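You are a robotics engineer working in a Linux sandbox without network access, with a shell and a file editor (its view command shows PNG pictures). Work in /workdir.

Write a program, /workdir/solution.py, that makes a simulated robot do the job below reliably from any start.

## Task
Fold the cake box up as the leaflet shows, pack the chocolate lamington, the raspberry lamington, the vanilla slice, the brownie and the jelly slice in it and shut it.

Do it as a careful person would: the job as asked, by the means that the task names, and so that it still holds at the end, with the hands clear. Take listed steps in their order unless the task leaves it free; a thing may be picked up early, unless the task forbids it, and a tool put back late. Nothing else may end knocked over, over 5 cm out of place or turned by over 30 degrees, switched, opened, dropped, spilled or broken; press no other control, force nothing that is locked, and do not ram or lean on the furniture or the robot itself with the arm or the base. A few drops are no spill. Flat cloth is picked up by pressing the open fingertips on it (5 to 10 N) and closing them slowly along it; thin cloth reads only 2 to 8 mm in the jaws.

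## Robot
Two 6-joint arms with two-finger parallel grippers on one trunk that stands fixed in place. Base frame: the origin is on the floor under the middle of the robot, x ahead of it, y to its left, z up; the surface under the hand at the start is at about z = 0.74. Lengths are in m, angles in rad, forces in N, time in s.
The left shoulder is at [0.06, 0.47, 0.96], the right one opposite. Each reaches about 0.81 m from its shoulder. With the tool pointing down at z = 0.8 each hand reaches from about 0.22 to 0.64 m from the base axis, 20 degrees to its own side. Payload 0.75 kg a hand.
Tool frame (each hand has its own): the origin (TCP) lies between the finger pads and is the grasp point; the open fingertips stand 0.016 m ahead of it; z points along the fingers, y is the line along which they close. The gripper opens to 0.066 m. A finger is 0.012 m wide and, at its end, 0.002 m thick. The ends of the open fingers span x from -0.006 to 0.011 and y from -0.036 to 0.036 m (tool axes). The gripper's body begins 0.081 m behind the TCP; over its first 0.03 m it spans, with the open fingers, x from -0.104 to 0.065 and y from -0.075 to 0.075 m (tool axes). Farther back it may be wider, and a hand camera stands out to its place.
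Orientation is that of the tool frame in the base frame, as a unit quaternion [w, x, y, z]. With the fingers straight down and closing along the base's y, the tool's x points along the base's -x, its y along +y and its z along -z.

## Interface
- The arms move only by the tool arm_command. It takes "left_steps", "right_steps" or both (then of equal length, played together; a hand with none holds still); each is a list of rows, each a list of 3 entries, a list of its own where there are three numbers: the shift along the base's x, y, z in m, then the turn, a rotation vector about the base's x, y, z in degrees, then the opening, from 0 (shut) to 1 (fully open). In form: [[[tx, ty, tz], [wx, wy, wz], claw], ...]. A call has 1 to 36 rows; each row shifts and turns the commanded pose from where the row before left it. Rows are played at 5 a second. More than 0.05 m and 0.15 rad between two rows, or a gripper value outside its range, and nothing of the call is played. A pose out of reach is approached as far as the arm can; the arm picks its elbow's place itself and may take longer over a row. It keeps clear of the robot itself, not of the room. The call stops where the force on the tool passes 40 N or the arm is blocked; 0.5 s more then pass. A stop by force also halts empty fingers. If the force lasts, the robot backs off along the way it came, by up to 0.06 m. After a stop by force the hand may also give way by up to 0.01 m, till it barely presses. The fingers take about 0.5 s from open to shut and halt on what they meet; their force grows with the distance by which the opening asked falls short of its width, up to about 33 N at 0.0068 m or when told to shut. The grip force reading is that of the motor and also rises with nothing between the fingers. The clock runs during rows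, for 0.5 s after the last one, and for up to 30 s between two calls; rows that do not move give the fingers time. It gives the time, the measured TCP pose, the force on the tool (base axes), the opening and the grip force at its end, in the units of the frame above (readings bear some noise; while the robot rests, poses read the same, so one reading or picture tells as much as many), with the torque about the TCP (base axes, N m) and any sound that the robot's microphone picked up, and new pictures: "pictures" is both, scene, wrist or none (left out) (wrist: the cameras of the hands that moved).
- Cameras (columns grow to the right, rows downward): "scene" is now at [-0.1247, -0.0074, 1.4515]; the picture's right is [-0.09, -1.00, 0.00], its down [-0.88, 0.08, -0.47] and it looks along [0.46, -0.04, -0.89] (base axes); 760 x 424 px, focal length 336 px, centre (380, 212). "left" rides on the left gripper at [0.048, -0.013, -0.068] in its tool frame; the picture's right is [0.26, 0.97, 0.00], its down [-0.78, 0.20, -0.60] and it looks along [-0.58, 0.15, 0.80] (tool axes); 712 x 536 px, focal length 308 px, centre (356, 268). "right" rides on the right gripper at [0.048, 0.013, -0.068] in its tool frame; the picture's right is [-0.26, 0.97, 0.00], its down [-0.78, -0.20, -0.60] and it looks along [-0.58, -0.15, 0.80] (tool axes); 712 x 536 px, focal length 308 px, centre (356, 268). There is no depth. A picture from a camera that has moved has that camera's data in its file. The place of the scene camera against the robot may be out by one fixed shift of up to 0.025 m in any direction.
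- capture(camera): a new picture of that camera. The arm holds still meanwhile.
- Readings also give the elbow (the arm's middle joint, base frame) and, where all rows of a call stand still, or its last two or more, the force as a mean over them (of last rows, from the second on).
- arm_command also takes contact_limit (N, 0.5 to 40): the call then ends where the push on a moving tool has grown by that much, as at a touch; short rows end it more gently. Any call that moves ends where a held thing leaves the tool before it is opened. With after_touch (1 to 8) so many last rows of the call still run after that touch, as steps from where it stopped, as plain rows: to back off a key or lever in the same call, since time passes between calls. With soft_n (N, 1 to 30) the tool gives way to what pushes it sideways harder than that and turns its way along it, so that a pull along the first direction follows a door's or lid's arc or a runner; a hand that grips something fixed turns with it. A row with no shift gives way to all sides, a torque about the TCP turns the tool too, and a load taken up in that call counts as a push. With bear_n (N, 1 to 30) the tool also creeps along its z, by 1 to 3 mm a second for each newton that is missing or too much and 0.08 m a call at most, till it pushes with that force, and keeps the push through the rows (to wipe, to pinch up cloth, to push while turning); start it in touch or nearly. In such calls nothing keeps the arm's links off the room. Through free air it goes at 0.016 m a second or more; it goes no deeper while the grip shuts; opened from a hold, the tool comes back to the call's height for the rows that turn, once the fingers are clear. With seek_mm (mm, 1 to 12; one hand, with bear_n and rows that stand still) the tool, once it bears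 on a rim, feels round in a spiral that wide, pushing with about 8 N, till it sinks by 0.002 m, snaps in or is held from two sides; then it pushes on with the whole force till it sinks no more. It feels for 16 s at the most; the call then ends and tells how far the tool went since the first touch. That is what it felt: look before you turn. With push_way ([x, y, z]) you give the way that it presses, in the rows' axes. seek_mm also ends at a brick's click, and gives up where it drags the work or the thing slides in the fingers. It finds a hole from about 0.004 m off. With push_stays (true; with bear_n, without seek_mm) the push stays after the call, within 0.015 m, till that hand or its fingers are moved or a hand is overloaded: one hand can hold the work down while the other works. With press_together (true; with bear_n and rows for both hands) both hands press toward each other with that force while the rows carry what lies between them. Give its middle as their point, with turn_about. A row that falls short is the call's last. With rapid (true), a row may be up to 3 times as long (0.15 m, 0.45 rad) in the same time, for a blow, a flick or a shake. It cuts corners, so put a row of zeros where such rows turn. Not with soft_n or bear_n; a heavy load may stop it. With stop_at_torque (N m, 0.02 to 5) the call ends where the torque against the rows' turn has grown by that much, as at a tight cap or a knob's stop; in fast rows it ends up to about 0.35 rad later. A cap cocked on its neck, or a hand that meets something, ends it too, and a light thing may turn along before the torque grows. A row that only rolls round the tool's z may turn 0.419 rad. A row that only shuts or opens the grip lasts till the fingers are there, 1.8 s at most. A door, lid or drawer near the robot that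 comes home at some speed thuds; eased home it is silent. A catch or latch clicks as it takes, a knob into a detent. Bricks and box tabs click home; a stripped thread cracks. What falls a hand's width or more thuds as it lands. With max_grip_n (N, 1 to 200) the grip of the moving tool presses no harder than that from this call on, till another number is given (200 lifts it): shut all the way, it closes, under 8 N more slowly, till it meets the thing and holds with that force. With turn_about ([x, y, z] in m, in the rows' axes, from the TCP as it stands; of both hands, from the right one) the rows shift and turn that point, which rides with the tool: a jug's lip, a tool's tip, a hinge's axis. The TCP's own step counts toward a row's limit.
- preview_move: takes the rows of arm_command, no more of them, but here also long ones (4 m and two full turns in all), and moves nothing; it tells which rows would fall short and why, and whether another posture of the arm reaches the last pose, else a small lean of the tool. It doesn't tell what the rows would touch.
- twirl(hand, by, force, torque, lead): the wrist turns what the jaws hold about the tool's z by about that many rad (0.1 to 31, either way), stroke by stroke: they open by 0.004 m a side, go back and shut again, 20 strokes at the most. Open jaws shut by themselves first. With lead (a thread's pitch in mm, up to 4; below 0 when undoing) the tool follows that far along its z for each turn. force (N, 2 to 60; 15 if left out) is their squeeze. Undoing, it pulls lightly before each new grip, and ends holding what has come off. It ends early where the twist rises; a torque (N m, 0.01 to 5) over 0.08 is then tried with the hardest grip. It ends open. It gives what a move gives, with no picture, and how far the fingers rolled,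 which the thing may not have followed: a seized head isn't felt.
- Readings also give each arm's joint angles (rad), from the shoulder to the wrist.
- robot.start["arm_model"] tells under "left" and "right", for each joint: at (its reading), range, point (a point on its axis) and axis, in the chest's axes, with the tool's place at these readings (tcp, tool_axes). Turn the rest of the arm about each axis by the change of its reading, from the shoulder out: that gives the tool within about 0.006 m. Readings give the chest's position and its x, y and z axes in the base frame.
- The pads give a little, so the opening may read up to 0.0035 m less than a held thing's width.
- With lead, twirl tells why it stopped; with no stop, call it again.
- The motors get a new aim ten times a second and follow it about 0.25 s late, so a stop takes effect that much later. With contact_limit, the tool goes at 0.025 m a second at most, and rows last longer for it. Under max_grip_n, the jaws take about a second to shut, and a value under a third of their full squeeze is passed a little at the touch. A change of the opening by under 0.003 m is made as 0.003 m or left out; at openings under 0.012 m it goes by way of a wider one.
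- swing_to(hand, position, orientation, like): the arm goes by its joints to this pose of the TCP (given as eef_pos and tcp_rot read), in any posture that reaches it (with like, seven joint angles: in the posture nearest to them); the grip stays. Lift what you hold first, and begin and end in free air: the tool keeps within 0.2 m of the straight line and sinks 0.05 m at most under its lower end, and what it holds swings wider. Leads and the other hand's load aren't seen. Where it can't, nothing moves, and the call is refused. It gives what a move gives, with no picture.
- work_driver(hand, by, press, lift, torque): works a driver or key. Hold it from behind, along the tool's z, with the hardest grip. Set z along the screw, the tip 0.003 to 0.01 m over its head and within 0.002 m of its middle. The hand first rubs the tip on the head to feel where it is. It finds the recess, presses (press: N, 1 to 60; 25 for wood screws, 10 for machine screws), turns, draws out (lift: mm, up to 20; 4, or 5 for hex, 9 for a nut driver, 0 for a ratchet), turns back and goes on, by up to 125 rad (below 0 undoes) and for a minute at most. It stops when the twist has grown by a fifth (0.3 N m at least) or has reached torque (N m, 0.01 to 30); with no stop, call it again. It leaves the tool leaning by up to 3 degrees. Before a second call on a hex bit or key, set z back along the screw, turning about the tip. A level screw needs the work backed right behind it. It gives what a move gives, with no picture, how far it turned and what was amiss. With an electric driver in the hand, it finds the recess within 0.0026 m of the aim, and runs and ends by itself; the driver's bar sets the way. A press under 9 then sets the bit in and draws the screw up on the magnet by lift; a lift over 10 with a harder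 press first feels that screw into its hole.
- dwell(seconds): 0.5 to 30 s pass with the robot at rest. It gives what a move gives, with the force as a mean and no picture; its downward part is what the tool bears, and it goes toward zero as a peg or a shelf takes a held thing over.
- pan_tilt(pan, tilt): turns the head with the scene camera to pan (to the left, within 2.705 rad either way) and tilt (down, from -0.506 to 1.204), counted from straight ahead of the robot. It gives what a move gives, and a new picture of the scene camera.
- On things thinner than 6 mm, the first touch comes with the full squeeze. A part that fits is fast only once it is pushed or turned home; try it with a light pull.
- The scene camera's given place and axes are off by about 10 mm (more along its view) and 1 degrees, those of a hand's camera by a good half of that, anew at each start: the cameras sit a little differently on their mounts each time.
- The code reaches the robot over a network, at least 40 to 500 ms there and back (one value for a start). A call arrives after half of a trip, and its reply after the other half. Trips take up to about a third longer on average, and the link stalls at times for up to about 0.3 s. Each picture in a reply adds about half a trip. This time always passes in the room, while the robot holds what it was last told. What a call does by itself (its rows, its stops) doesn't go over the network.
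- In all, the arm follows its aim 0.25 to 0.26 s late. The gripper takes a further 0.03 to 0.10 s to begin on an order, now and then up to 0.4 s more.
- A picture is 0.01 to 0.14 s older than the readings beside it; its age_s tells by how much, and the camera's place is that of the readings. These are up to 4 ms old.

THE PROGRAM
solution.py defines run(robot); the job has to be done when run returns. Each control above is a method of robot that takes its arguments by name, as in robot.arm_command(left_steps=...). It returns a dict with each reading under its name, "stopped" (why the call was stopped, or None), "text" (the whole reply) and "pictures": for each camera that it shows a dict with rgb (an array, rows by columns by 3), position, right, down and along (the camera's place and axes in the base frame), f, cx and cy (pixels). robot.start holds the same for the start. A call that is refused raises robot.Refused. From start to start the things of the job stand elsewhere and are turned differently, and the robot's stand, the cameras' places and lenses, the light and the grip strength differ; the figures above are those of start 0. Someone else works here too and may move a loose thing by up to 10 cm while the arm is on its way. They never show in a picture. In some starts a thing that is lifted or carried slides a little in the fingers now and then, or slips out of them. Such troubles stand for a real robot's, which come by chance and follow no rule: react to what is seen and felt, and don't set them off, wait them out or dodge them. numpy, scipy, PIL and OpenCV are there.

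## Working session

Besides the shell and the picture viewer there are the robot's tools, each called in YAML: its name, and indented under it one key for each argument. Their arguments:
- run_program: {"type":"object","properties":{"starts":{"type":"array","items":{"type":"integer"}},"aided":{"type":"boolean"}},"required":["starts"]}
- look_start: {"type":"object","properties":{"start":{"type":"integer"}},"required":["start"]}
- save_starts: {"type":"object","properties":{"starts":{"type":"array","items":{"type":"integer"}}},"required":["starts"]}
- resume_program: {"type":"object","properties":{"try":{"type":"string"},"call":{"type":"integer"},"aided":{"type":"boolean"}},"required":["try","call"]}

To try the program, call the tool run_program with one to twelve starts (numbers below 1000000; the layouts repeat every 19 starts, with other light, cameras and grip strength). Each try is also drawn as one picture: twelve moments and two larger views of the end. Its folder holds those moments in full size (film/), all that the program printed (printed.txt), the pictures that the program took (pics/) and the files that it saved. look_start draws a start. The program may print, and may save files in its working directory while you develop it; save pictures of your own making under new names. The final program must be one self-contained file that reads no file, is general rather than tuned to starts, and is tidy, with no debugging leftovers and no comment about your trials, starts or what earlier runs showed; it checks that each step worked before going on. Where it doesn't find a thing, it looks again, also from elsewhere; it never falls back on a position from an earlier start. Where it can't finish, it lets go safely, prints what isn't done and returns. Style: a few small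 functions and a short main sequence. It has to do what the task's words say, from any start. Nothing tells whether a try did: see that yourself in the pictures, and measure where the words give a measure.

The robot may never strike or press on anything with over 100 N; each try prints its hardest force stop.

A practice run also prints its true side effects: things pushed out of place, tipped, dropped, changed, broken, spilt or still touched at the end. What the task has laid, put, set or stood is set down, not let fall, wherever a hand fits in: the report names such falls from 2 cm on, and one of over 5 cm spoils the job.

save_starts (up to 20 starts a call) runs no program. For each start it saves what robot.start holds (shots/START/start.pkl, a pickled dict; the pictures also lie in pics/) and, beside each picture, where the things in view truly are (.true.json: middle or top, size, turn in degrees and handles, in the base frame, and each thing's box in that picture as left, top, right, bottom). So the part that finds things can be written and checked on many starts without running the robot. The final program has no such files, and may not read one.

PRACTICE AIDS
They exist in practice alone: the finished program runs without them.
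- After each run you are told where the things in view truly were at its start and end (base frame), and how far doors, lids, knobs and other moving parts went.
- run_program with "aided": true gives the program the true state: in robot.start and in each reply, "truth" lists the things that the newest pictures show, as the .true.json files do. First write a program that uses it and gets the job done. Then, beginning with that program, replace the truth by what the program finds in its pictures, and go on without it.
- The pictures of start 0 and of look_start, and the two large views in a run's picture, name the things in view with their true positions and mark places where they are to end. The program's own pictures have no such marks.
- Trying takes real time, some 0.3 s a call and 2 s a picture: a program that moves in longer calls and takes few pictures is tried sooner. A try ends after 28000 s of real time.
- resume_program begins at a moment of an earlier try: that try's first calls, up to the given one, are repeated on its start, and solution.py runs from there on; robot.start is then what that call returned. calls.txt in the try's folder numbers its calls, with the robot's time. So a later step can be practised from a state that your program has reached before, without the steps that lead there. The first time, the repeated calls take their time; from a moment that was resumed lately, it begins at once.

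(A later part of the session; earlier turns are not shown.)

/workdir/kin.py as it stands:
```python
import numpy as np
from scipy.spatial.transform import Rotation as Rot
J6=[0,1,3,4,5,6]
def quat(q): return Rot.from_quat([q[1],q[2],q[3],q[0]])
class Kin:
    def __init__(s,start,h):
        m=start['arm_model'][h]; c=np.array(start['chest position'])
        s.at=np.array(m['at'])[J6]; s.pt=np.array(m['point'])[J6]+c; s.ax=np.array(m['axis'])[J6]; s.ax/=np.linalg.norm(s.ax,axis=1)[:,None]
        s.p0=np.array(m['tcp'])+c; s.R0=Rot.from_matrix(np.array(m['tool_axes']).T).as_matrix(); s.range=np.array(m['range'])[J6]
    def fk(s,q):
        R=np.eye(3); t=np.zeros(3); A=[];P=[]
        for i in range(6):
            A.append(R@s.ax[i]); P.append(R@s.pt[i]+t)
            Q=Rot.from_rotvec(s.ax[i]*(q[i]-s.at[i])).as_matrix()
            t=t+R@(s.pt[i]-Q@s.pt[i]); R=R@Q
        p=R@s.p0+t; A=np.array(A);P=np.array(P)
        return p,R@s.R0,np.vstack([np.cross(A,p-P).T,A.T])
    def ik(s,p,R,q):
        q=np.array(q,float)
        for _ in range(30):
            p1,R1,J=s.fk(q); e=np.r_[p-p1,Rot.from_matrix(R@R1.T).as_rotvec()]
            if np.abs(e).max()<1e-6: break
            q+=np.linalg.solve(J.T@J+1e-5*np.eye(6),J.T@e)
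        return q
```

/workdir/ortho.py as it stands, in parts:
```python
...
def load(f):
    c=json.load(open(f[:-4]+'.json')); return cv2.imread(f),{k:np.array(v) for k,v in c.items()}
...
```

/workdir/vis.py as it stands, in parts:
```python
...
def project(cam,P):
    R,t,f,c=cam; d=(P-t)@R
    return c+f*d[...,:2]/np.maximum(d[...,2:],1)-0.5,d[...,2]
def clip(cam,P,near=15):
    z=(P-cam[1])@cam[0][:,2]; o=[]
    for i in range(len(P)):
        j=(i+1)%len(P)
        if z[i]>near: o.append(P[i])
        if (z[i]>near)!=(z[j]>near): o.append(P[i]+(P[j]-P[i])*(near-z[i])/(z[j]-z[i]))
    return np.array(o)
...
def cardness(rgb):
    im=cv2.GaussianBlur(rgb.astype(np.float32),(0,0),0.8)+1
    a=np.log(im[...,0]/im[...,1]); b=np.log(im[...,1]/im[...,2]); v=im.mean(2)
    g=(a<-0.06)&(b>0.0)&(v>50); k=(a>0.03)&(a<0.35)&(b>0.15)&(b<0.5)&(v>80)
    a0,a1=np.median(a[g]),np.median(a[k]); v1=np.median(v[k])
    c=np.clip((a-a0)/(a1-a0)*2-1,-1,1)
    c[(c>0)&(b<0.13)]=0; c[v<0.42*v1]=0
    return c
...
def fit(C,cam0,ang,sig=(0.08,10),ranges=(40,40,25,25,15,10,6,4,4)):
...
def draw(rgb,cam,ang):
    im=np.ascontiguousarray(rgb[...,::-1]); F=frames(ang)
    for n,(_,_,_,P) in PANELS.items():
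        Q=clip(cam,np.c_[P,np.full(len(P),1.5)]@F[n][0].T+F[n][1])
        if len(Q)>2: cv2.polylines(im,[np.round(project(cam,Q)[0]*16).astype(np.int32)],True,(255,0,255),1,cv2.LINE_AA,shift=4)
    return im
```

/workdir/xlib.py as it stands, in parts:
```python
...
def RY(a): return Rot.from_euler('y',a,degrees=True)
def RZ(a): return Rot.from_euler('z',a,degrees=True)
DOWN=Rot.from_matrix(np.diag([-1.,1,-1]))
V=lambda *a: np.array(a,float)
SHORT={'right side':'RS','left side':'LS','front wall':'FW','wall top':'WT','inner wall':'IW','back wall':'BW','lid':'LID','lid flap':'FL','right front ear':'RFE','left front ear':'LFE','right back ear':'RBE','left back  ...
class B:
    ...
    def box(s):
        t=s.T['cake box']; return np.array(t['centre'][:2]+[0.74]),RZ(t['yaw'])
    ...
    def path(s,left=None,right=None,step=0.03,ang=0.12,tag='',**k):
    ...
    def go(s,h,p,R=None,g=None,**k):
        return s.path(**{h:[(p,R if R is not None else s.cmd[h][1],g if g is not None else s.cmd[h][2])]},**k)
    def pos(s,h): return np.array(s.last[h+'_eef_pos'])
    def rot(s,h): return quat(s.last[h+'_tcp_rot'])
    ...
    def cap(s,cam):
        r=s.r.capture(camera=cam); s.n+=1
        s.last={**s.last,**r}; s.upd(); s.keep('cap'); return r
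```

View /workdir/a.png

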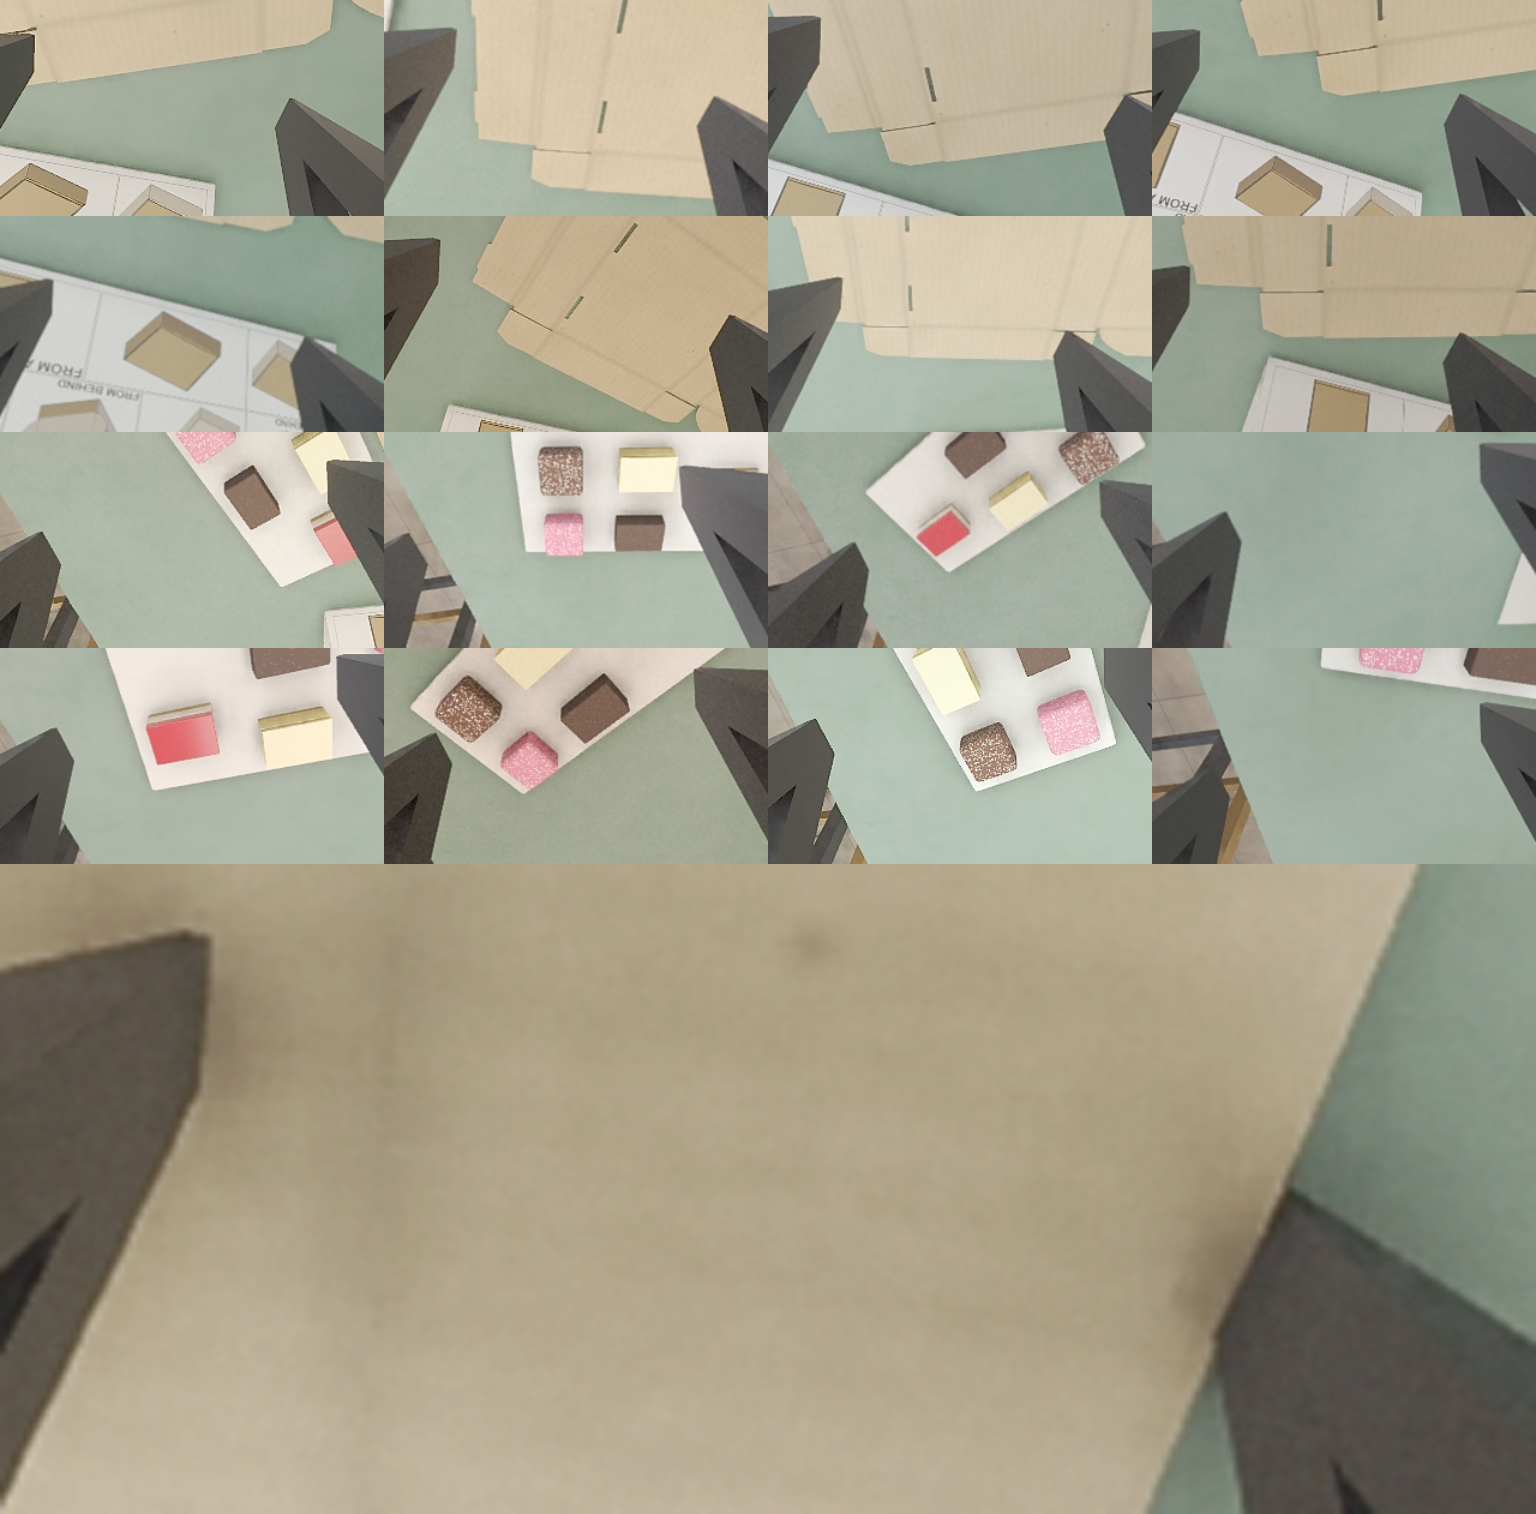

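```bash
cd /workdir; cat > tipfit.py <<'E'
import pickle,cv2,numpy as np
from kin import quat
from scipy.spatial.transform import Rotation as Rot
from scipy.ndimage import map_coordinates
from scipy.optimize import least_squares
np.set_printoptions(precision=2,suppress=True,linewidth=200)
def lines(g,w):
    xn,xf,zt,y0,th,a1,fl,a2,be=g; o=[]
    for s in(1,-1):
        n=np.array([xn,s*(w/2+y0),zt]); f=np.array([xf,s*(w/2+y0),zt]); no=n+[0,s*th,0]
        for a,b,ins,k in((n+(f-n)*.2,n+(f-n)*.8,[0,0,-1],6),(f+np.array([-a1,s*fl,-1])*3,f+np.array([-a1,s*fl,-1])*40,[1,0,0],10),(no+np.array([a2,s*be,-1])*3,no+np.array([a2,s*be,-1])*22,[-1,0,0],10)):
            for u in np.linspace(0,1,k): o.append((a+u*(b-a),(b-a)/np.linalg.norm(b-a),ins))
    return [np.array(x,float) for x in zip(*o)]
def pr(R,t,P):
    d=(P-t[...,None,:])@R; return np.array([356,268])+307.5*d[...,:2]/d[...,2:]-.5
def geo(R,t,L):
    uv=pr(R,t,L[0]); T=pr(R,t,L[0]+L[1]*.1)-uv; n=np.stack([T[...,1],-T[...,0]],-1); n/=np.linalg.norm(n,axis=-1,keepdims=True)
    return uv,-n*np.sign(((pr(R,t,L[0]+L[2]*.1)-uv)*n).sum(-1))[...,None]
at=lambda I,p: map_coordinates(I,[p[...,1],p[...,0]],order=1,mode='nearest')
g=np.array([3.7,-3.7,16,0,1.2,.38,.05,.38,.4]); D=[]
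for s in range(19):
    d=pickle.load(open(f'shots/{s}/start.pkl','rb'))
    for h in('left','right'):
        p=d['pictures'][h]; Rt=quat(d[h+'_tcp_rot']).as_matrix()
        R=Rt.T@Rot.from_matrix(np.c_[p['right'],p['down'],p['along']]).as_matrix(); t=Rt.T@(p['position']-d[h+'_eef_pos'])*1000
        I=cv2.GaussianBlur(p['rgb'].astype(np.float32).mean(2),(0,0),.7)
        D.append(dict(R=R,t0=t,t=t.copy(),w=np.zeros(3),I=I,W=d[h+'_width']*1000,h=h,rgb=p['rgb']))
for h in('left','right'): print(h,np.mean([d['t0'] for d in D if d['h']==h],0),np.std([d['t0'] for d in D if d['h']==h],0),Rot.from_matrix([d['R'] for d in D if d['h']==h]).mean().as_matrix().round(4).tolist())
for it,rg in enumerate((14,10,6,3,3)):
    for d in D:
        L=lines(g,d['W']); Rr=Rot.from_rotvec(d['w']).as_matrix()@d['R']
        if it<3:
            k=np.arange(-15,15.1,1.5); T=d['t0']+np.stack(np.meshgrid(k,k,k),-1).reshape(-1,3)
            uv,n=geo(d['R'],T,L); B=cv2.GaussianBlur(np.clip(d['I'],60,100),(0,0),3)
            d['t']=T[(at(B,uv+6*n)-at(B,uv-6*n)).sum(1).argmax()]; Rr=d['R']
        uv,n=geo(Rr,d['t'],L); s=np.arange(-rg,rg+.1,.25); P=uv[:,None]+s[:,None]*n[:,None]
        G=at(d['I'],P+n[:,None])-at(d['I'],P-n[:,None]); j=G.argmax(1); r=np.arange(len(j))
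        d['e']=P[r,j]; d['n']=n; d['ok']=G[r,j]>15
    def res(x):
        gg=x[:9]; o=[]; X=x[9:].reshape(-1,6)
        for d,y in zip(D,X):
            uv=pr(Rot.from_rotvec(y[3:]).as_matrix()@d['R'],d['t0']+y[:3],lines_c(tuple(gg),round(d['W'],1))[0]); o+=[((uv-d['e'])*d['n']).sum(1)*d['ok'],y[:3]/12,y[3:]/.015]
        return np.r_[np.concatenate(o),(gg[2]-16)*10,gg[3]*3]
    import functools; lines_c=functools.lru_cache(64)(lambda g,w:lines(np.array(g),w))
    x0=np.r_[g,np.concatenate([np.r_[d['t']-d['t0'],d['w']] for d in D])]
    sp=np.zeros((len(res(x0)),len(x0)),bool); sp[:,:9]=1
    for i in range(len(D)): sp[i*58:(i+1)*58,9+6*i:15+6*i]=1
    s=least_squares(res,x0,loss='soft_l1',jac_sparsity=sp,x_scale='jac',max_nfev=40); g=s.x[:9]; X=s.x[9:].reshape(-1,6)
    for d,y in zip(D,X): d['t']=d['t0']+y[:3]; d['w']=y[3:]
    print(g.round(3).tolist(),np.median(np.abs(s.fun)),X[:,:3].mean(0),X[:,:3].std(0),np.degrees(X[:,3:].std(0)))
print(X[28:30],X[32:34])
ims=[]
for d in D[:16]:
    im=d['rgb'][...,::-1].copy()
    for p in pr(Rot.from_rotvec(d['w']).as_matrix()@d['R'],d['t'],lines(g,d['W'])[0]): cv2.circle(im,tuple(np.round(p).astype(int)),1,(0,0,255),-1)
    ims.append(im[140:380,170:550])
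cv2.imwrite('a.png',np.vstack([np.hstack(ims[i:i+4]) for i in range(0,16,4)]))
E
time python3 tipfit.py
```

```text
left [ 47.11 -12.38 -67.87] [0.78 0.7  0.84] [[0.2562, -0.776, -0.5763], [0.9666, 0.2056, 0.153], [-0.0003, -0.5963, 0.8028]]
right [ 47.54  12.63 -67.65] [0.41 0.33 0.18] [[-0.2562, -0.776, -0.5763], [0.9666, -0.2055, -0.153], [0.0003, -0.5963, 0.8028]]
[7.444, -2.493, 15.999, -0.12, 2.527, 0.357, 0.098, 0.202, 0.417] 0.21988387587404157 [-1.74 -1.38  0.3 ] [4.74 3.67 6.49] [0.84 0.62 0.5 ]
[8.076, -1.416, 15.999, -0.094, 3.236, 0.366, 0.101, 0.208, 0.41] 0.1695041510741964 [-0.74 -0.99  0.35] [4.93 3.45 6.54] [0.59 0.42 0.56]
[8.716, -1.033, 15.999, -0.065, 2.353, 0.352, 0.095, 0.21, 0.407] 0.15178690950439283 [-0.3  -1.06  0.3 ] [4.96 3.27 6.53] [0.36 0.32 0.38]
[8.909, -0.859, 15.999, -0.031, 2.381, 0.35, 0.094, 0.212, 0.401] 0.14653438736072616 [-0.06 -0.98  0.26] [4.94 3.23 6.58] [0.33 0.3  0.36]
[8.917, -0.811, 15.999, -0.031, 2.492, 0.352, 0.095, 0.213, 0.398] 0.18195110279451532 [-0.01 -0.99  0.26] [4.96 3.24 6.57] [0.33 0.29 0.36]
[[ 11.17  -0.81  -9.69  -0.     0.     0.  ]
 [-10.05  -2.73   3.66   0.     0.     0.01]] [[ 3.19  2.45  5.56 -0.01 -0.   -0.01]
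 [ 3.05 -1.56  4.26 -0.    0.   -0.  ]]
real	0m17.025s
user	0m15.917s
sys	0m1.247s
```

View /workdir/a.png

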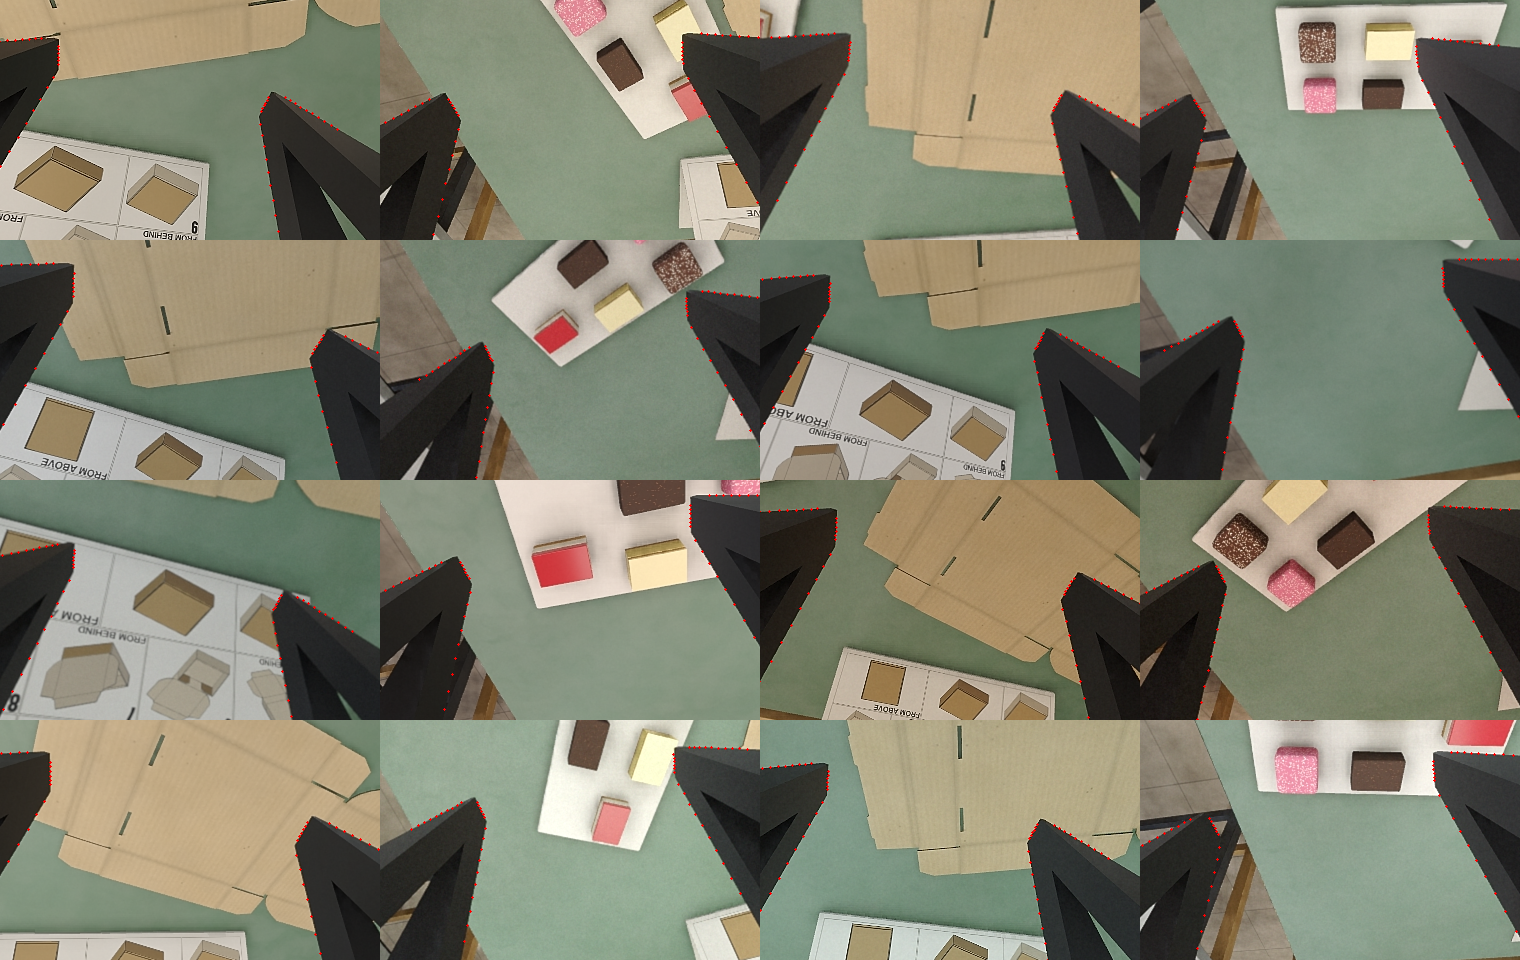

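```bash
cd /workdir
cat >> vis.py <<'E'
def finger_lines(w):
    o=[]
    for s in(1,-1):
        n=np.array([8.9,s*w/2,16]); f=np.array([-.8,s*w/2,16]); no=n+[0,s*2.45,0]; d1=np.array([-.352,s*.095,-1]); d2=np.array([.213,s*.4,-1])
        for a,b,ins,k in((n+(f-n)*.2,n+(f-n)*.8,[0,0,-1],6),(f+d1*3,f+d1*40,[1,0,0],10),(no+d2*3,no+d2*22,[-1,0,0],10)):
            for u in np.linspace(0,1,k): o.append((a+u*(b-a),(b-a)/np.linalg.norm(b-a),ins))
    return [np.array(x,float) for x in zip(*o)]
def mount(pic,h,w):
    s=1 if h=='left' else -1
    R=Rot.from_matrix([[s*0.2562,-0.776,-0.5763],[0.9666,s*0.2056,s*0.153],[0,-0.5963,0.8028]]).as_matrix(); t0=np.array([47.5,-12.5*s,-67.7])
    L=finger_lines(w); I=cv2.GaussianBlur(pic['rgb'].astype(np.float32).mean(2),(0,0),.7); c=np.array([pic['cx'],pic['cy']])
    at=lambda I,p: map_coordinates(I,[p[...,1],p[...,0]],order=1,mode='nearest')
    def geo(R,t):
        cam=(R,t[...,None,:],pic['f'],c); uv=project(cam,L[0])[0]; T=project(cam,L[0]+L[1]*.1)[0]-uv
        n=np.stack([T[...,1],-T[...,0]],-1); n/=np.linalg.norm(n,axis=-1,keepdims=True)
        return uv,-n*np.sign(((project(cam,L[0]+L[2]*.1)[0]-uv)*n).sum(-1))[...,None]
    k=np.arange(-16,16.1,2); T=t0+np.stack(np.meshgrid(k,k,k),-1).reshape(-1,3)
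    uv,n=geo(R,T); B=cv2.GaussianBlur(np.clip(I,60,100),(0,0),3)
    x=np.r_[0,0,0,T[(at(B,uv+6*n)-at(B,uv-6*n)).sum(1).argmax()]-t0]
    from scipy.optimize import least_squares
    mv=lambda x:(Rot.from_rotvec(x[:3]).as_matrix()@R,t0+x[3:])
    for rg in(10,4):
        uv,n=geo(*mv(x)); s=np.arange(-rg,rg+.1,.25); P=uv[:,None]+s[:,None]*n[:,None]
        G=at(I,P+n[:,None])-at(I,P-n[:,None]); j=G.argmax(1); r=np.arange(len(j)); e=P[r,j]; ok=G[r,j]>15
        x=least_squares(lambda x:np.r_[((geo(*mv(x))[0]-e)*n).sum(1)*ok,x[:3]/.01,x[3:]/12],x,loss='soft_l1',x_scale=[.01]*3+[1]*3).x
    return mv(x)
E
cat > xlib2.py <<'E'
class X(B):
    """experiments with vision: poses in the box frame, mm"""
    def __init__(s,robot):
        super().__init__(robot); s.frame=s.box(); s.M={}; s.C={}; s.k=0
        for h in('left','right'):
            if h in robot.start['pictures']: s.M[h]=mount(robot.start['pictures'][h],h,robot.start[h+'_width']*1000)
            c,R=s.frame; s.C[h]=(R.inv(),-R.inv().apply(c)*1000)
    def ang(s): return {SHORT[n[9:]]:t['now'] for n,t in s.T.items() if n[9:] in SHORT}
    def true(s,h):
        Q,t=s.C[h]; return Q.apply(s.pos(h)*1000)+t,Q*s.rot(h)
    def tips(s,h):
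        p,R=s.true(h); w=s.last[h+'_width']*1000
        return [p+R.apply(V(4,k*w/2,16)) for k in(1,-1)]
    def see(s,h,new=True,update=True):
        if new: s.cap(h)
        pic=s.last['pictures'][h]
        if h not in s.M: s.M[h]=mount(pic,h,s.last[h+'_width']*1000)
        mR,mt=s.M[h]; p,R=s.true(h); R=R.as_matrix()
        cam,x,q=fit(cardness(pic['rgb']),(R@mR,p+R@mt,pic['f'],V(pic['cx'],pic['cy'])),s.ang())
        cv2.imwrite(f'see_{s.n:03d}.png',draw(pic['rgb'],cam,s.ang()))
        Rt=cam[0]@mR.T; pt=cam[1]-Rt@mt; Q=Rot.from_matrix(Rt)*s.rot(h).inv()
        old=s.C[h]; s.C[h]=(Q,pt-Q.apply(s.pos(h)*1000))
        print('  see',h[0],'tips',*s.tips(h),'z',Rt[:,2].round(2).tolist(),q[0],round(q[1],2))
        if not update: s.C[h]=old
    def P(s,h,p,R,w):
        Q,t=s.C[h]; return Q.inv().apply(V(*p)-t)/1000,Q.inv()*R,w/66
    def tip(s,h,p,R,w,k):
        return s.P(h,V(*p)-R.apply(V(4,k*w/2,16)),R,w)
    def servo(s,h,goal,n=2,**k):
        s.path(**{h:[goal]},**k)
        for i in range(n):
            e=goal[0]-s.pos(h)
            if np.linalg.norm(e)<0.001: break
            s.go(h,s.cmd[h][0]+e,goal[1]*s.rot(h).inv()*s.cmd[h][1],tag='servo')
    def rel(s,h,d=(0,0,0),Q=None,about=None,w=None):
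        """next command: shift d (box mm), turn Q about a point (box mm) that rides with the tool"""
        C,t=s.C[h]; p,R,g=s.cmd[h]; p=p+C.inv().apply(V(*d))/1000
        if Q is not None:
            Qb=C.inv()*Q*C; r=C.inv().apply(s.true(h)[0]-V(*about))/1000
            p=p+Qb.apply(r)-r; R=Qb*R
        return p,R,g if w is None else w/66
    def log(s,tag,hs):
        o=f'{s.n} {tag} '
        for h in hs:
            Q=s.C[h][0] if hasattr(s,'C') else RZ(0)
            a,b=s.tips(h)
            o+=f"{h[0]}: {a} {b} e{Q.apply(s.pos(h)-s.cmd[h][0])*1000} F{np.round(Q.apply(s.last[h+'_force'])).astype(int)} w{s.last[h+'_width']*1000:.1f} g{s.last[h+'_grasp_force']:.0f} "
        t=s.T.get('cake box'); c,R=s.frame
        o+=f"box{np.round(R.inv().apply(np.array(t['centre'])-c)*1000).astype(int)} y{t['yaw']:.0f} t{t['tilt']} "
        o+=' '.join(f"{SHORT[n[9:]]}={s.T[n]['now']:.1f}" for n in s.seen if n[9:] in SHORT and abs(s.T[n]['now'])>0.9)
        for l in s.last['text'].split('\n'):
            if not l.startswith(('time_s','left_','right_','chest','head pan','left joints allow','right joints allow','stops so far')): o+=' |'+l[:170]
        if not getattr(s,'quiet',0) or '|' in o: print(o)
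E
cat > exp.py <<'E'
def run(robot):
    b=X(robot); h='left'
    def Rt(a): return RY(a)*RZ(-90)*DOWN   # +y finger is the far one (+x)
    for tilt,press,wc in((3,8,56),(7,10,54)):
        b.quiet=1
        b.path(left=[b.tip(h,(150,0,60),Rt(tilt),66,1)]); b.see(h)
        b.servo(h,b.tip(h,(149,0,10),Rt(tilt),66,1)); b.see(h)
        b.servo(h,b.tip(h,(148,0,4),Rt(tilt),66,1)); b.quiet=0
        b.path(left=[b.rel(h,(0,0,-press))],step=.004,tag='press'); b.see(h)
        b.path(left=[b.rel(h,w=wc+4)],tag='close'); b.see(h)
        for i in range(3):
            b.path(left=[b.rel(h,(0,0,0),RY(-4),b.tips(h)[1],w=wc-2*i)],ang=.04,tag='tilt'); b.see(h)
        for i in range(3):
            b.path(left=[b.rel(h,(0,0,0),RY(-10),b.tips(h)[1])],ang=.06,tag='tilt')
        b.see(h)
        b.path(left=[b.rel(h,(0,0,50),w=66)],tag='up')
E
cat > mk.sh <<'E'
cat xlib.py vis.py xlib2.py exp.py > solution.py; python3 -c "import solution"
E
sh mk.sh
```

```text
(no output)
```

run_program:
  starts: [16]
  aided: true

```text
start 16: the program ran to its end; ended at 48 s after 48 calls; force stops 0; side effects: none; picture: runs/010_start16/film.png
truly, at the start (base frame, m): cake box middle [0.343, 0.17, 0.741], turned 9.0 degrees; chocolate lamington middle [0.384, -0.314, 0.764], turned -17.0 degrees; cake box inside top [0.343, 0.171, 0.743], turned 9.0 degrees; raspberry lamington middle [0.458, -0.336, 0.764], turned -17.0 degrees; vanilla slice middle [0.408, -0.232, 0.763], turned -17.0 degrees; brownie middle [0.482, -0.255, 0.762], turned -17.0 degrees; jelly slice middle [0.456, -0.153, 0.763], turned -17.0 degrees; cake box front wall middle [0.363, 0.048, 0.741], turned to -0.0 degrees (shut 90.0, open 0.0); cake box wall top middle [0.368, 0.018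, 0.741], turned to -0.0 degrees (shut 90.0, open 0.0); cake board middle [0.445, -0.243, 0.745], turned -17.0 degrees; cake box inner wall middle [0.372, -0.011, 0.741], turned to -0.0 degrees (shut 90.0, open 0.0); cake box left front ear middle [0.246, 0.03, 0.741], turned to -0.0 degrees (shut 90.0, open 0.0); cake box right front ear middle [0.479, 0.068, 0.741], turned to -0.0 degrees (shut 90.0, open 0.0); cake box left side middle [0.227, 0.151, 0.741], turned to 0.0 degrees (shut 90.0, open 0.0); cake box right side middle [0.46, 0.189, 0.741], turned to 0.0 degrees (shut 90.0, open 0.0); cake box back wall middle [0.324, 0.291, 0.741], turned to -0.0 degrees (shut 90.0, open 0.0)
truly, at the end (base frame, m): cake box middle [0.363, 0.167, 0.742], turned 12.0 degrees; chocolate lamington middle [0.384, -0.314, 0.764], turned -17.0 degrees; cake box inside top [0.363, 0.169, 0.743], turned 12.0 degrees; raspberry lamington middle [0.458, -0.336, 0.764], turned -17.0 degrees; vanilla slice middle [0.408, -0.232, 0.763], turned -17.0 degrees; brownie middle [0.482, -0.255, 0.762], turned -17.0 degrees; jelly slice middle [0.456, -0.153, 0.763], turned -17.0 degrees; cake box right side middle [0.479, 0.191, 0.742], turned to 0.8 degrees (shut 90.0, open 0.0); cake box right back ear middle [0.454, 0.311, 0.742], turned to 0.0 degrees (shut 90.0, open 0.0); cake box right front ear middle [0.504, 0.071, 0.742], turned to 0.0 degrees (shut 90.0, open 0.0); cake box back wall middle [0.338, 0.288, 0.741], turned to -0.0 degrees (shut 90.0, open 0.0); cake box front wall middle [0.388, 0.047, 0.742], turned to 0.0 degrees (shut 90.0, open 0.0); leaflet middle [0.664, 0.236, 0.873], turned -101.0 degrees; cake box wall top middle [0.395, 0.017, 0.742], turned to -0.0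 degrees (shut 90.0, open 0.0); cake box inner wall middle [0.401, -0.011, 0.742], turned to -0.0 degrees (shut 90.0, open 0.0); cake box left side middle [0.248, 0.143, 0.742], turned to 0.0 degrees (shut 90.0, open 0.0)
truly, parts that move: cake box front wall turns from 90 (shut) to 0 (open) degrees: -0 at the start, -0 to -0 on the way, 0 at the end; cake box wall top turns from 90 (shut) to 0 (open) degrees: -0 at the start, -0 to -0 on the way, -0 at the end; cake box inner wall turns from 90 (shut) to 0 (open) degrees: -0 at the start, -0 to -0 on the way, -0 at the end; cake box left front ear turns from 90 (shut) to 0 (open) degrees: -0 at the start, -0 to -0 on the way, -0 at the end; cake box right front ear turns from 90 (shut) to 0 (open) degrees: -0 at the start, -0 to -0 on the way, 0 at the end; cake box left side turns from 90 (shut) to 0 (open) degrees: 0 at the start, 0 to 0 on the way, 0 at the end; cake box right side turns from 90 (shut) to 0 (open) degrees: 0 at the start, 0 to 1.1 on the way, 0.8 at the end; cake box back wall turns from 90 (shut) to 0 (open) degrees: -0 at the start, -0 to -0 on the way, -0 at the end
 [87.1 -1.8  5.2] e[-2.7 -1.8  9.8] F[-1 -1 16] w54.2 g2 box[ 2 -1  1] y9 t0 
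  see l tips [140.7  -0.4   9.6] [86.7 -0.3  5. ] z [0.08, 0.01, -1.0] 60 0.2
18 tilt l: [138.7  -2.2  13.7] [87.8 -1.9  5.3] e[-3.1 -3.6 10. ] F[-2  0 14] w51.5 g2 box[ 4 -2  1] y9 t0 
  see l tips [137.7  -0.6  13.7] [86.9 -0.3  5.2] z [0.17, 0.01, -0.99] 53 0.21
20 tilt l: [134.3  -2.9  22.6] [86.1 -2.8  5.6] e[-4.  -6.  10.3] F[-2 -2 15] w51.1 g0 box[ 6 -4  1] y9 t0 
21 tilt l: [130.3  -2.8  29.1] [86.1 -3.2  4.1] e[-4.1 -6.1  8.8] F[-1 -3  8] w50.8 g0 box[12 -6  1] y10 t0 
22 tilt l: [128.4   2.   34.5] [89.1  1.6  2.2] e[-1.  -1.3  6.9] F[ 0 -1  4] w50.9 g0 box[16 -6  1] y11 t0 
  see l tips [127.6   1.1  39.1] [90.5  1.3  4.3] z [0.68, 0.01, -0.73] 50 0.1
24 up l: [131.5   4.6  81.1] [83.1  6.1 36.1] e[-3.2  2.5 -6.3] F[ 3 -3 -4] w66.1 g0 box[15 -4  2] y11 t0 
  see l tips [134.6   0.5  57.4] [70.2  3.2 71.7] z [-0.22, -0.03, -0.98] 80 0.16
  see l tips [153.1  -1.1   9.1] [87.4 -1.2 16.9] z [-0.12, 0.0, -0.99] 56 0.17
34 press l: [148.4  -0.8   0.8] [83.1 -1.   8.4] e[-0.6  1.4  8.4] F[-3  3  8] w65.7 g0 box[15 -4  2] y11 t0 
  see l tips [148.1   0.6   1.7] [82.9  0.1  9.1] z [-0.11, -0.0, -0.99] 46 0.11
36 close l: [144.9   0.6   1.8] [87.9  0.2  8. ] e[0.2 1.5 8. ] F[-1  1  7] w57.4 g0 box[15 -4  2] y11 t0 
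  see l tips [145.    0.3   2. ] [88.  -0.1  8.5] z [-0.11, -0.0, -0.99] 59 0.19
38 tilt l: [144.9  -0.4   2.3] [90.6 -0.9  5.1] e[1.5 0.8 4.5] F[ 5 -5  6] w54.4 g0 box[15 -4  1] y11 t0 
  see l tips [145.1   0.1   1.9] [90.7 -0.5  4.7] z [-0.05, -0.0, -1.0] 51 0.19
40 tilt l: [141.8  -0.5   6.6] [90.3 -0.9  5.4] e[-0.4  0.2  5.3] F[ 4 -4  7] w51.5 g0 box[15 -4  1] y11 t0 RS=1.1
  see l tips [141.9   0.2   6.6] [90.4 -0.3  5.3] z [0.03, 0.01, -1.0] 60 0.18
42 tilt l: [141.2  -0.4  10.3] [89.7 -0.7  5.7] e[-1.  -0.3  5.6] F[ 3 -3  9] w51.7 g1 box[15 -4  1] y11 t0 RS=1.1
  see l tips [141.5   0.6  10.6] [90.   0.   5.8] z [0.09, 0.02, -1.0] 61 0.18
44 tilt l: [137.2  -1.   20.2] [87.5 -1.2  6.6] e[-3.6 -1.8  6.3] F[ 0 -3 12] w51.5 g0 box[15 -4  1] y11 t0 RS=1.1
45 tilt l: [133.2  -2.8  28.3] [87.  -2.9  6. ] e[-4.5 -3.4  5.8] F[ 1 -3  4] w51.3 g0 box[18 -6  1] y11 t0 RS=1.1
46 tilt l: [133.2   1.9  35.6] [91.3  1.2  5.7] e[0.  1.  5.5] F[ 0 -1  2] w51.5 g0 box[22 -7  2] y12 t0 RS=1.1
  see l tips [135.7   3.7  39.3] [95.5  3.1  7. ] z [0.63, 0.04, -0.78] 41 0.14
48 up l: [139.2   3.1  83.1] [87.8  3.9 41.6] e[-2.4  0.8 -5.5] F[ 2 -4 -3] w66.1 g0 box[19 -6  2] y12 t0
```

```bash
cd /workdir; head -14 runs/010_start16/printed.txt
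```

```text
  see l tips [149.8   4.8  65.8] [84.3  8.9 73. ] z [-0.11, 0.04, -0.99] 67 0.17
  see l tips [149.4   2.6   7.7] [83.3  2.2 11.1] z [-0.05, 0.02, -1.0] 61 0.21
10 press l: [148.4   1.8   1.4] [83.   0.9  5. ] e[-2.5  0.7  9.8] F[-3  4  9] w65.5 g0 box[0 0 1] y9 t0 
  see l tips [147.3   0.5   1.8] [81.9 -0.3  5.6] z [-0.06, -0.0, -1.0] 61 0.25
12 close l: [146.1   0.2   1.9] [86.4 -0.9  4.9] e[-1.   0.3  9.5] F[ 0  2 11] w59.8 g0 box[0 0 1] y9 t0 
  see l tips [146.4  -0.1   1.3] [86.7 -1.   4.4] z [-0.05, -0.01, -1.0] 58 0.19
14 tilt l: [143.8  -1.4   5.1] [87.5 -1.4  4.7] e[-1.7 -0.6  9.4] F[ 1 -1 14] w56.3 g2 box[1 0 1] y9 t0 
  see l tips [143.2  -0.5   5.4] [86.9 -0.7  4.8] z [0.01, 0.0, -1.0] 60 0.19
16 tilt l: [141.1  -2.    9.6] [87.1 -1.8  5.2] e[-2.7 -1.8  9.8] F[-1 -1 16] w54.2 g2 box[ 2 -1  1] y9 t0 
  see l tips [140.7  -0.4   9.6] [86.7 -0.3  5. ] z [0.08, 0.01, -1.0] 60 0.2
18 tilt l: [138.7  -2.2  13.7] [87.8 -1.9  5.3] e[-3.1 -3.6 10. ] F[-2  0 14] w51.5 g2 box[ 4 -2  1] y9 t0 
  see l tips [137.7  -0.6  13.7] [86.9 -0.3  5.2] z [0.17, 0.01, -0.99] 53 0.21
20 tilt l: [134.3  -2.9  22.6] [86.1 -2.8  5.6] e[-4.  -6.  10.3] F[-2 -2 15] w51.1 g0 box[ 6 -4  1] y9 t0 
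21 tilt l: [130.3  -2.8  29.1] [86.1 -3.2  4.1] e[-4.1 -6.1  8.8] F[-1 -3  8] w50.8 g0 box[12 -6  1] y10 t0 
```

```bash
cd /workdir; cat > exp.py <<'E'
def run(robot):
    b=X(robot); h='left'
    def Rt(a): return RY(a)*RZ(-90)*DOWN   # +y finger is the far one (+x)
    for tilt,press,mode in((2,14,'pos'),(2,16,'force')):
        b.quiet=1
        b.path(left=[b.tip(h,(150,0,60),Rt(tilt),66,1)]); b.see(h)
        b.servo(h,b.tip(h,(148,0,10),Rt(tilt),66,1)); b.see(h)
        b.servo(h,b.tip(h,(147,0,5),Rt(tilt),66,1)); b.quiet=0
        b.path(left=[b.rel(h,(0,0,-press))],step=.004,tag='press')
        if mode=='pos':
            b.path(left=[b.rel(h,w=60)],tag='close'); b.path(left=[b.rel(h,w=56)],tag='close'); b.see(h)
        else:
            b.path(left=[b.rel(h,w=0)],tag='close',max_grip_n=12); b.see(h)
        for i in range(3):
            b.path(left=[b.rel(h,(0,0,0),RY(-4),b.tips(h)[1],w=(53 if i else 56) if mode=='pos' else 0)],ang=.04,tag='tilt')
        b.see(h)
        for i in range(3):
            b.path(left=[b.rel(h,(0,0,0),RY(-10),b.tips(h)[1])],ang=.06,tag='tilt')
        b.path(left=[b.rel(h,w=66)],tag='open')
        b.path(left=[b.rel(h,(0,0,50),w=66)],tag='up')
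E
sh mk.sh; sed -i 's/        if not getattr(s,.quiet.,0) or .|. in o: print(o)/&/' xlib2.py
```

```text
(no output)
```

run_program:
  starts: [16]
  aided: true

```text
start 16: the program ran to its end; ended at 53 s after 43 calls; force stops 0; side effects: none; picture: runs/011_start16/film.png
truly, at the start (base frame, m): cake box middle [0.343, 0.17, 0.741], turned 9.0 degrees; chocolate lamington middle [0.384, -0.314, 0.764], turned -17.0 degrees; cake box inside top [0.343, 0.171, 0.743], turned 9.0 degrees; raspberry lamington middle [0.458, -0.336, 0.764], turned -17.0 degrees; vanilla slice middle [0.408, -0.232, 0.763], turned -17.0 degrees; brownie middle [0.482, -0.255, 0.762], turned -17.0 degrees; jelly slice middle [0.456, -0.153, 0.763], turned -17.0 degrees; cake box front wall middle [0.363, 0.048, 0.741], turned to -0.0 degrees (shut 90.0, open 0.0); cake box wall top middle [0.368, 0.018, 0.741], turned to -0.0 degrees (shut 90.0, open 0.0); cake board middle [0.445, -0.243, 0.745], turned -17.0 degrees; cake box inner wall middle [0.372, -0.011, 0.741], turned to -0.0 degrees (shut 90.0, open 0.0); cake box left front ear middle [0.246, 0.03, 0.741], turned to -0.0 degrees (shut 90.0, open 0.0); cake box right front ear middle [0.479, 0.068, 0.741], turned to -0.0 degrees (shut 90.0, open 0.0); cake box left side middle [0.227, 0.151, 0.741], turned to 0.0 degrees (shut 90.0, open 0.0); cake box right side middle [0.46, 0.189, 0.741], turned to 0.0 degrees (shut 90.0, open 0.0); cake box back wall middle [0.324, 0.291, 0.741], turned to -0.0 degrees (shut 90.0, open 0.0)
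truly, at the end (base frame, m): cake box middle [0.371, 0.172, 0.742], turned 8.0 degrees; chocolate lamington middle [0.384, -0.314, 0.764], turned -17.0 degrees; cake box inside top [0.371, 0.174, 0.743], turned 8.0 degrees; raspberry lamington middle [0.458, -0.336, 0.764], turned -17.0 degrees; vanilla slice middle [0.408, -0.232, 0.763], turned -17.0 degrees; brownie middle [0.482, -0.255, 0.762], turned -17.0 degrees; jelly slice middle [0.456, -0.153, 0.763], turned -17.0 degrees; cake box right side middle [0.489, 0.188, 0.742], turned to 0.0 degrees (shut 90.0, open 0.0); cake box right back ear middle [0.472, 0.309, 0.742], turned to 0.1 degrees (shut 90.0, open 0.0); cake box right front ear middle [0.504, 0.066, 0.742], turned to 0.3 degrees (shut 90.0, open 0.0); cake box back wall middle [0.355, 0.294, 0.742], turned to 0.0 degrees (shut 90.0, open 0.0); cake box front wall middle [0.387, 0.05, 0.742], turned to 0.0 degrees (shut 90.0, open 0.0); cake box wall top middle [0.391, 0.02, 0.742], turned to 0.0 degrees (shut 90.0, open 0.0); leaflet middle [0.671, 0.236, 0.873], turned -99.0 degrees; cake box inner wall middle [0.395, -0.009, 0.742], turned to 0.0 degrees (shut 90.0, open 0.0); cake box left side middle [0.254, 0.157, 0.742], turned to 0.0 degrees (shut 90.0, open 0.0)
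truly, parts that move: cake box front wall turns from 90 (shut) to 0 (open) degrees: -0 at the start, -0 to -0 on the way, 0 at the end; cake box wall top turns from 90 (shut) to 0 (open) degrees: -0 at the start, -0 to -0 on the way, 0 at the end; cake box inner wall turns from 90 (shut) to 0 (open) degrees: -0 at the start, -0 to -0 on the way, 0 at the end; cake box left front ear turns from 90 (shut) to 0 (open) degrees: -0 at the start, -0 to -0 on the way, -0 at the end; cake box right front ear turns from 90 (shut) to 0 (open) degrees: -0 at the start, -0 to 0.6 on the way, 0.3 at the end; cake box left side turns from 90 (shut) to 0 (open) degrees: 0 at the start, 0 to 0 on the way, 0 at the end; cake box right side turns from 90 (shut) to 0 (open) degrees: 0 at the start, 0 to 10.5 on the way, 0 at the end; cake box back wall turns from 90 (shut) to 0 (open) degrees: -0 at the start, -0 to -0 on the way, 0 at the end
] F[-5  6 13] w57.4 g6 box[ 3 -1  1] y9 t0 
  see l tips [143.2  -2.    3. ] [85.8 -1.8  4.2] z [-0.02, -0.0, -1.0] 59 0.2
14 tilt l: [142.6  -3.8   7.2] [86.3 -3.2  4.6] e[-1.  -2.8 13.6] F[-1  1 17] w56.3 g2 box[ 4 -2  1] y9 t0 
15 tilt l: [140.3  -5.1  11.8] [86.9 -4.4  5.4] e[-1.7 -4.  14.3] F[-3  1 19] w53.8 g2 box[ 5 -3  1] y9 t0 
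16 tilt l: [139.3  -6.4  15.6] [86.6 -5.4  5.5] e[-2.2 -5.1 14.5] F[-4  1 18] w53.6 g1 box[ 6 -3  1] y9 t0 
  see l tips [138.2  -1.7  15.3] [85.7 -1.1  4.5] z [0.2, 0.01, -0.98] 62 0.17
18 tilt l: [133.5  -4.1  24.3] [84.1 -3.7  4.4] e[-4.2 -7.8 14.3] F[-4 -1 18] w53.3 g0 box[ 8 -5  1] y10 t0 
19 tilt l: [128.9  -5.2  30.7] [84.2 -5.1  2.7] e[-4.4 -8.9 12.5] F[-2 -2 10] w52.7 g0 box[14 -8  1] y10 t0 
20 tilt l: [125.2  -2.3  35.6] [85.7 -2.7  0.4] e[-2.5 -6.4 10.3] F[-2 -2  6] w52.9 g0 box[18 -9  1] y11 t0 
21 open l: [133.7  -2.6  44. ] [85.9 -3.2  0.3] e[ 1.6 -6.7 14.3] F[ 1  0 12] w64.8 g0 box[19 -9  1] y11 t0 
22 up l: [130.4   5.   74.8] [80.6  5.9 31.3] e[-2.4  1.2 -4.8] F[ 3 -4 -5] w66.1 g0 box[16 -7  2] y11 t0 
  see l tips [131.9   1.9  62.7] [66.   4.8 67.8] z [-0.08, -0.02, -1.0] 68 0.15
  see l tips [152.3  -0.   10.4] [86.2 -0.2 12.2] z [-0.03, 0.0, -1.0] 55 0.19
32 press l: [148.1  -1.2   1.3] [82.1 -0.5  3.6] e[ 0.8 -0.7 18.5] F[-9  9 26] w66.1 g0 box[18 -8  1] y11 t0 
33 close l: [146.1  -2.8   1.6] [83.9 -2.   3.5] e[ 0.7 -2.3 18.6] F[-6  6 24] w62.3 g12 box[20 -9  1] y11 t0 
  see l tips [143.2  -0.6   1.9] [80.9  0.2  3.9] z [-0.03, -0.0, -1.0] 62 0.17
35 tilt l: [143.5  -2.3   6.8] [82.  -1.6  4.5] e[ 1.4 -3.9 19.3] F[-2  4 25] w61.6 g10 box[21 -9  1] y11 t0 RS=5.6
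36 tilt l: [142.2  -3.   11.6] [81.4 -2.   5.1] e[ 0.6 -4.5 19.9] F[-2  3 24] w61.2 g11 box[21 -9  1] y11 t0 RS=10.5
37 tilt l: [127.8  -6.4  12.7] [87.8 -5.6  5.4] e[-3.2 -7.9 18.4] F[-5  2 22] w40.7 g2 box[ 27 -12   1] y10 t0 
  see l tips [121.7  -1.1  11. ] [81.8 -0.8  3.3] z [0.19, 0.0, -0.98] 44 0.12
39 tilt l: [99.1 -3.6  4.4] [95.9 -3.5  3.1] e[ -6.5 -10.8  11.5] F[-4 -2 10] w3.4 g0 box[ 41 -12   1] y8 t0 
40 tilt l: [102.1   4.9   1.2] [102.1   4.9   1.2] e[-1.7 -2.5  8.6] F[-1 -1  3] w0.0 g24 box[46 -6  2] y7 t0 
41 tilt l: [104.1   6.8  -0.2] [104.1   6.8  -0.2] e[ 0.4 -0.8  7.3] F[1 0 1] w0.0 g24 box[47 -5  2] y7 t0 
42 open l: [146.6   5.9  41.6] [100.6   4.6  -1.6] e[19.3 -2.1 27. ] F[ 5  1 21] w63.2 g0 box[45 -5  1] y6 t0 
43 up l: [126.8  11.3  58.7] [76.3 11.6 16.1] e[-2.1  3.7 -5.2] F[ 3 -4 -4] w66.1 g0 box[28 -2  2] y8 t0
```

```bash
cd /workdir; head -14 $(ls -d runs/* | tail -1)/printed.txt
```

```text
  see l tips [148.5   5.5  63.1] [82.8  9.9 69.6] z [-0.09, 0.05, -0.99] 74 0.17
  see l tips [148.   -0.2   9.1] [82.  -0.6 11.9] z [-0.04, 0.01, -1.0] 67 0.22
10 press l: [149.8  -1.2   2.5] [83.7 -1.2  3.9] e[-0.7  0.  13.2] F[-2  3 14] w66.1 g0 box[0 0 1] y9 t0 
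11 close l: [146.3  -2.3   2.6] [85.6 -1.9  4. ] e[-1.5 -0.8 13.3] F[-2  2 16] w60.7 g2 box[ 2 -1  1] y9 t0 
12 close l: [145.1  -2.4   2.7] [87.7 -2.3  4. ] e[-1.  -1.2 13.3] F[-5  6 13] w57.4 g6 box[ 3 -1  1] y9 t0 
  see l tips [143.2  -2.    3. ] [85.8 -1.8  4.2] z [-0.02, -0.0, -1.0] 59 0.2
14 tilt l: [142.6  -3.8   7.2] [86.3 -3.2  4.6] e[-1.  -2.8 13.6] F[-1  1 17] w56.3 g2 box[ 4 -2  1] y9 t0 
15 tilt l: [140.3  -5.1  11.8] [86.9 -4.4  5.4] e[-1.7 -4.  14.3] F[-3  1 19] w53.8 g2 box[ 5 -3  1] y9 t0 
16 tilt l: [139.3  -6.4  15.6] [86.6 -5.4  5.5] e[-2.2 -5.1 14.5] F[-4  1 18] w53.6 g1 box[ 6 -3  1] y9 t0 
  see l tips [138.2  -1.7  15.3] [85.7 -1.1  4.5] z [0.2, 0.01, -0.98] 62 0.17
18 tilt l: [133.5  -4.1  24.3] [84.1 -3.7  4.4] e[-4.2 -7.8 14.3] F[-4 -1 18] w53.3 g0 box[ 8 -5  1] y10 t0 
19 tilt l: [128.9  -5.2  30.7] [84.2 -5.1  2.7] e[-4.4 -8.9 12.5] F[-2 -2 10] w52.7 g0 box[14 -8  1] y10 t0 
20 tilt l: [125.2  -2.3  35.6] [85.7 -2.7  0.4] e[-2.5 -6.4 10.3] F[-2 -2  6] w52.9 g0 box[18 -9  1] y11 t0 
21 open l: [133.7  -2.6  44. ] [85.9 -3.2  0.3] e[ 1.6 -6.7 14.3] F[ 1  0 12] w64.8 g0 box[19 -9  1] y11 t0 
```

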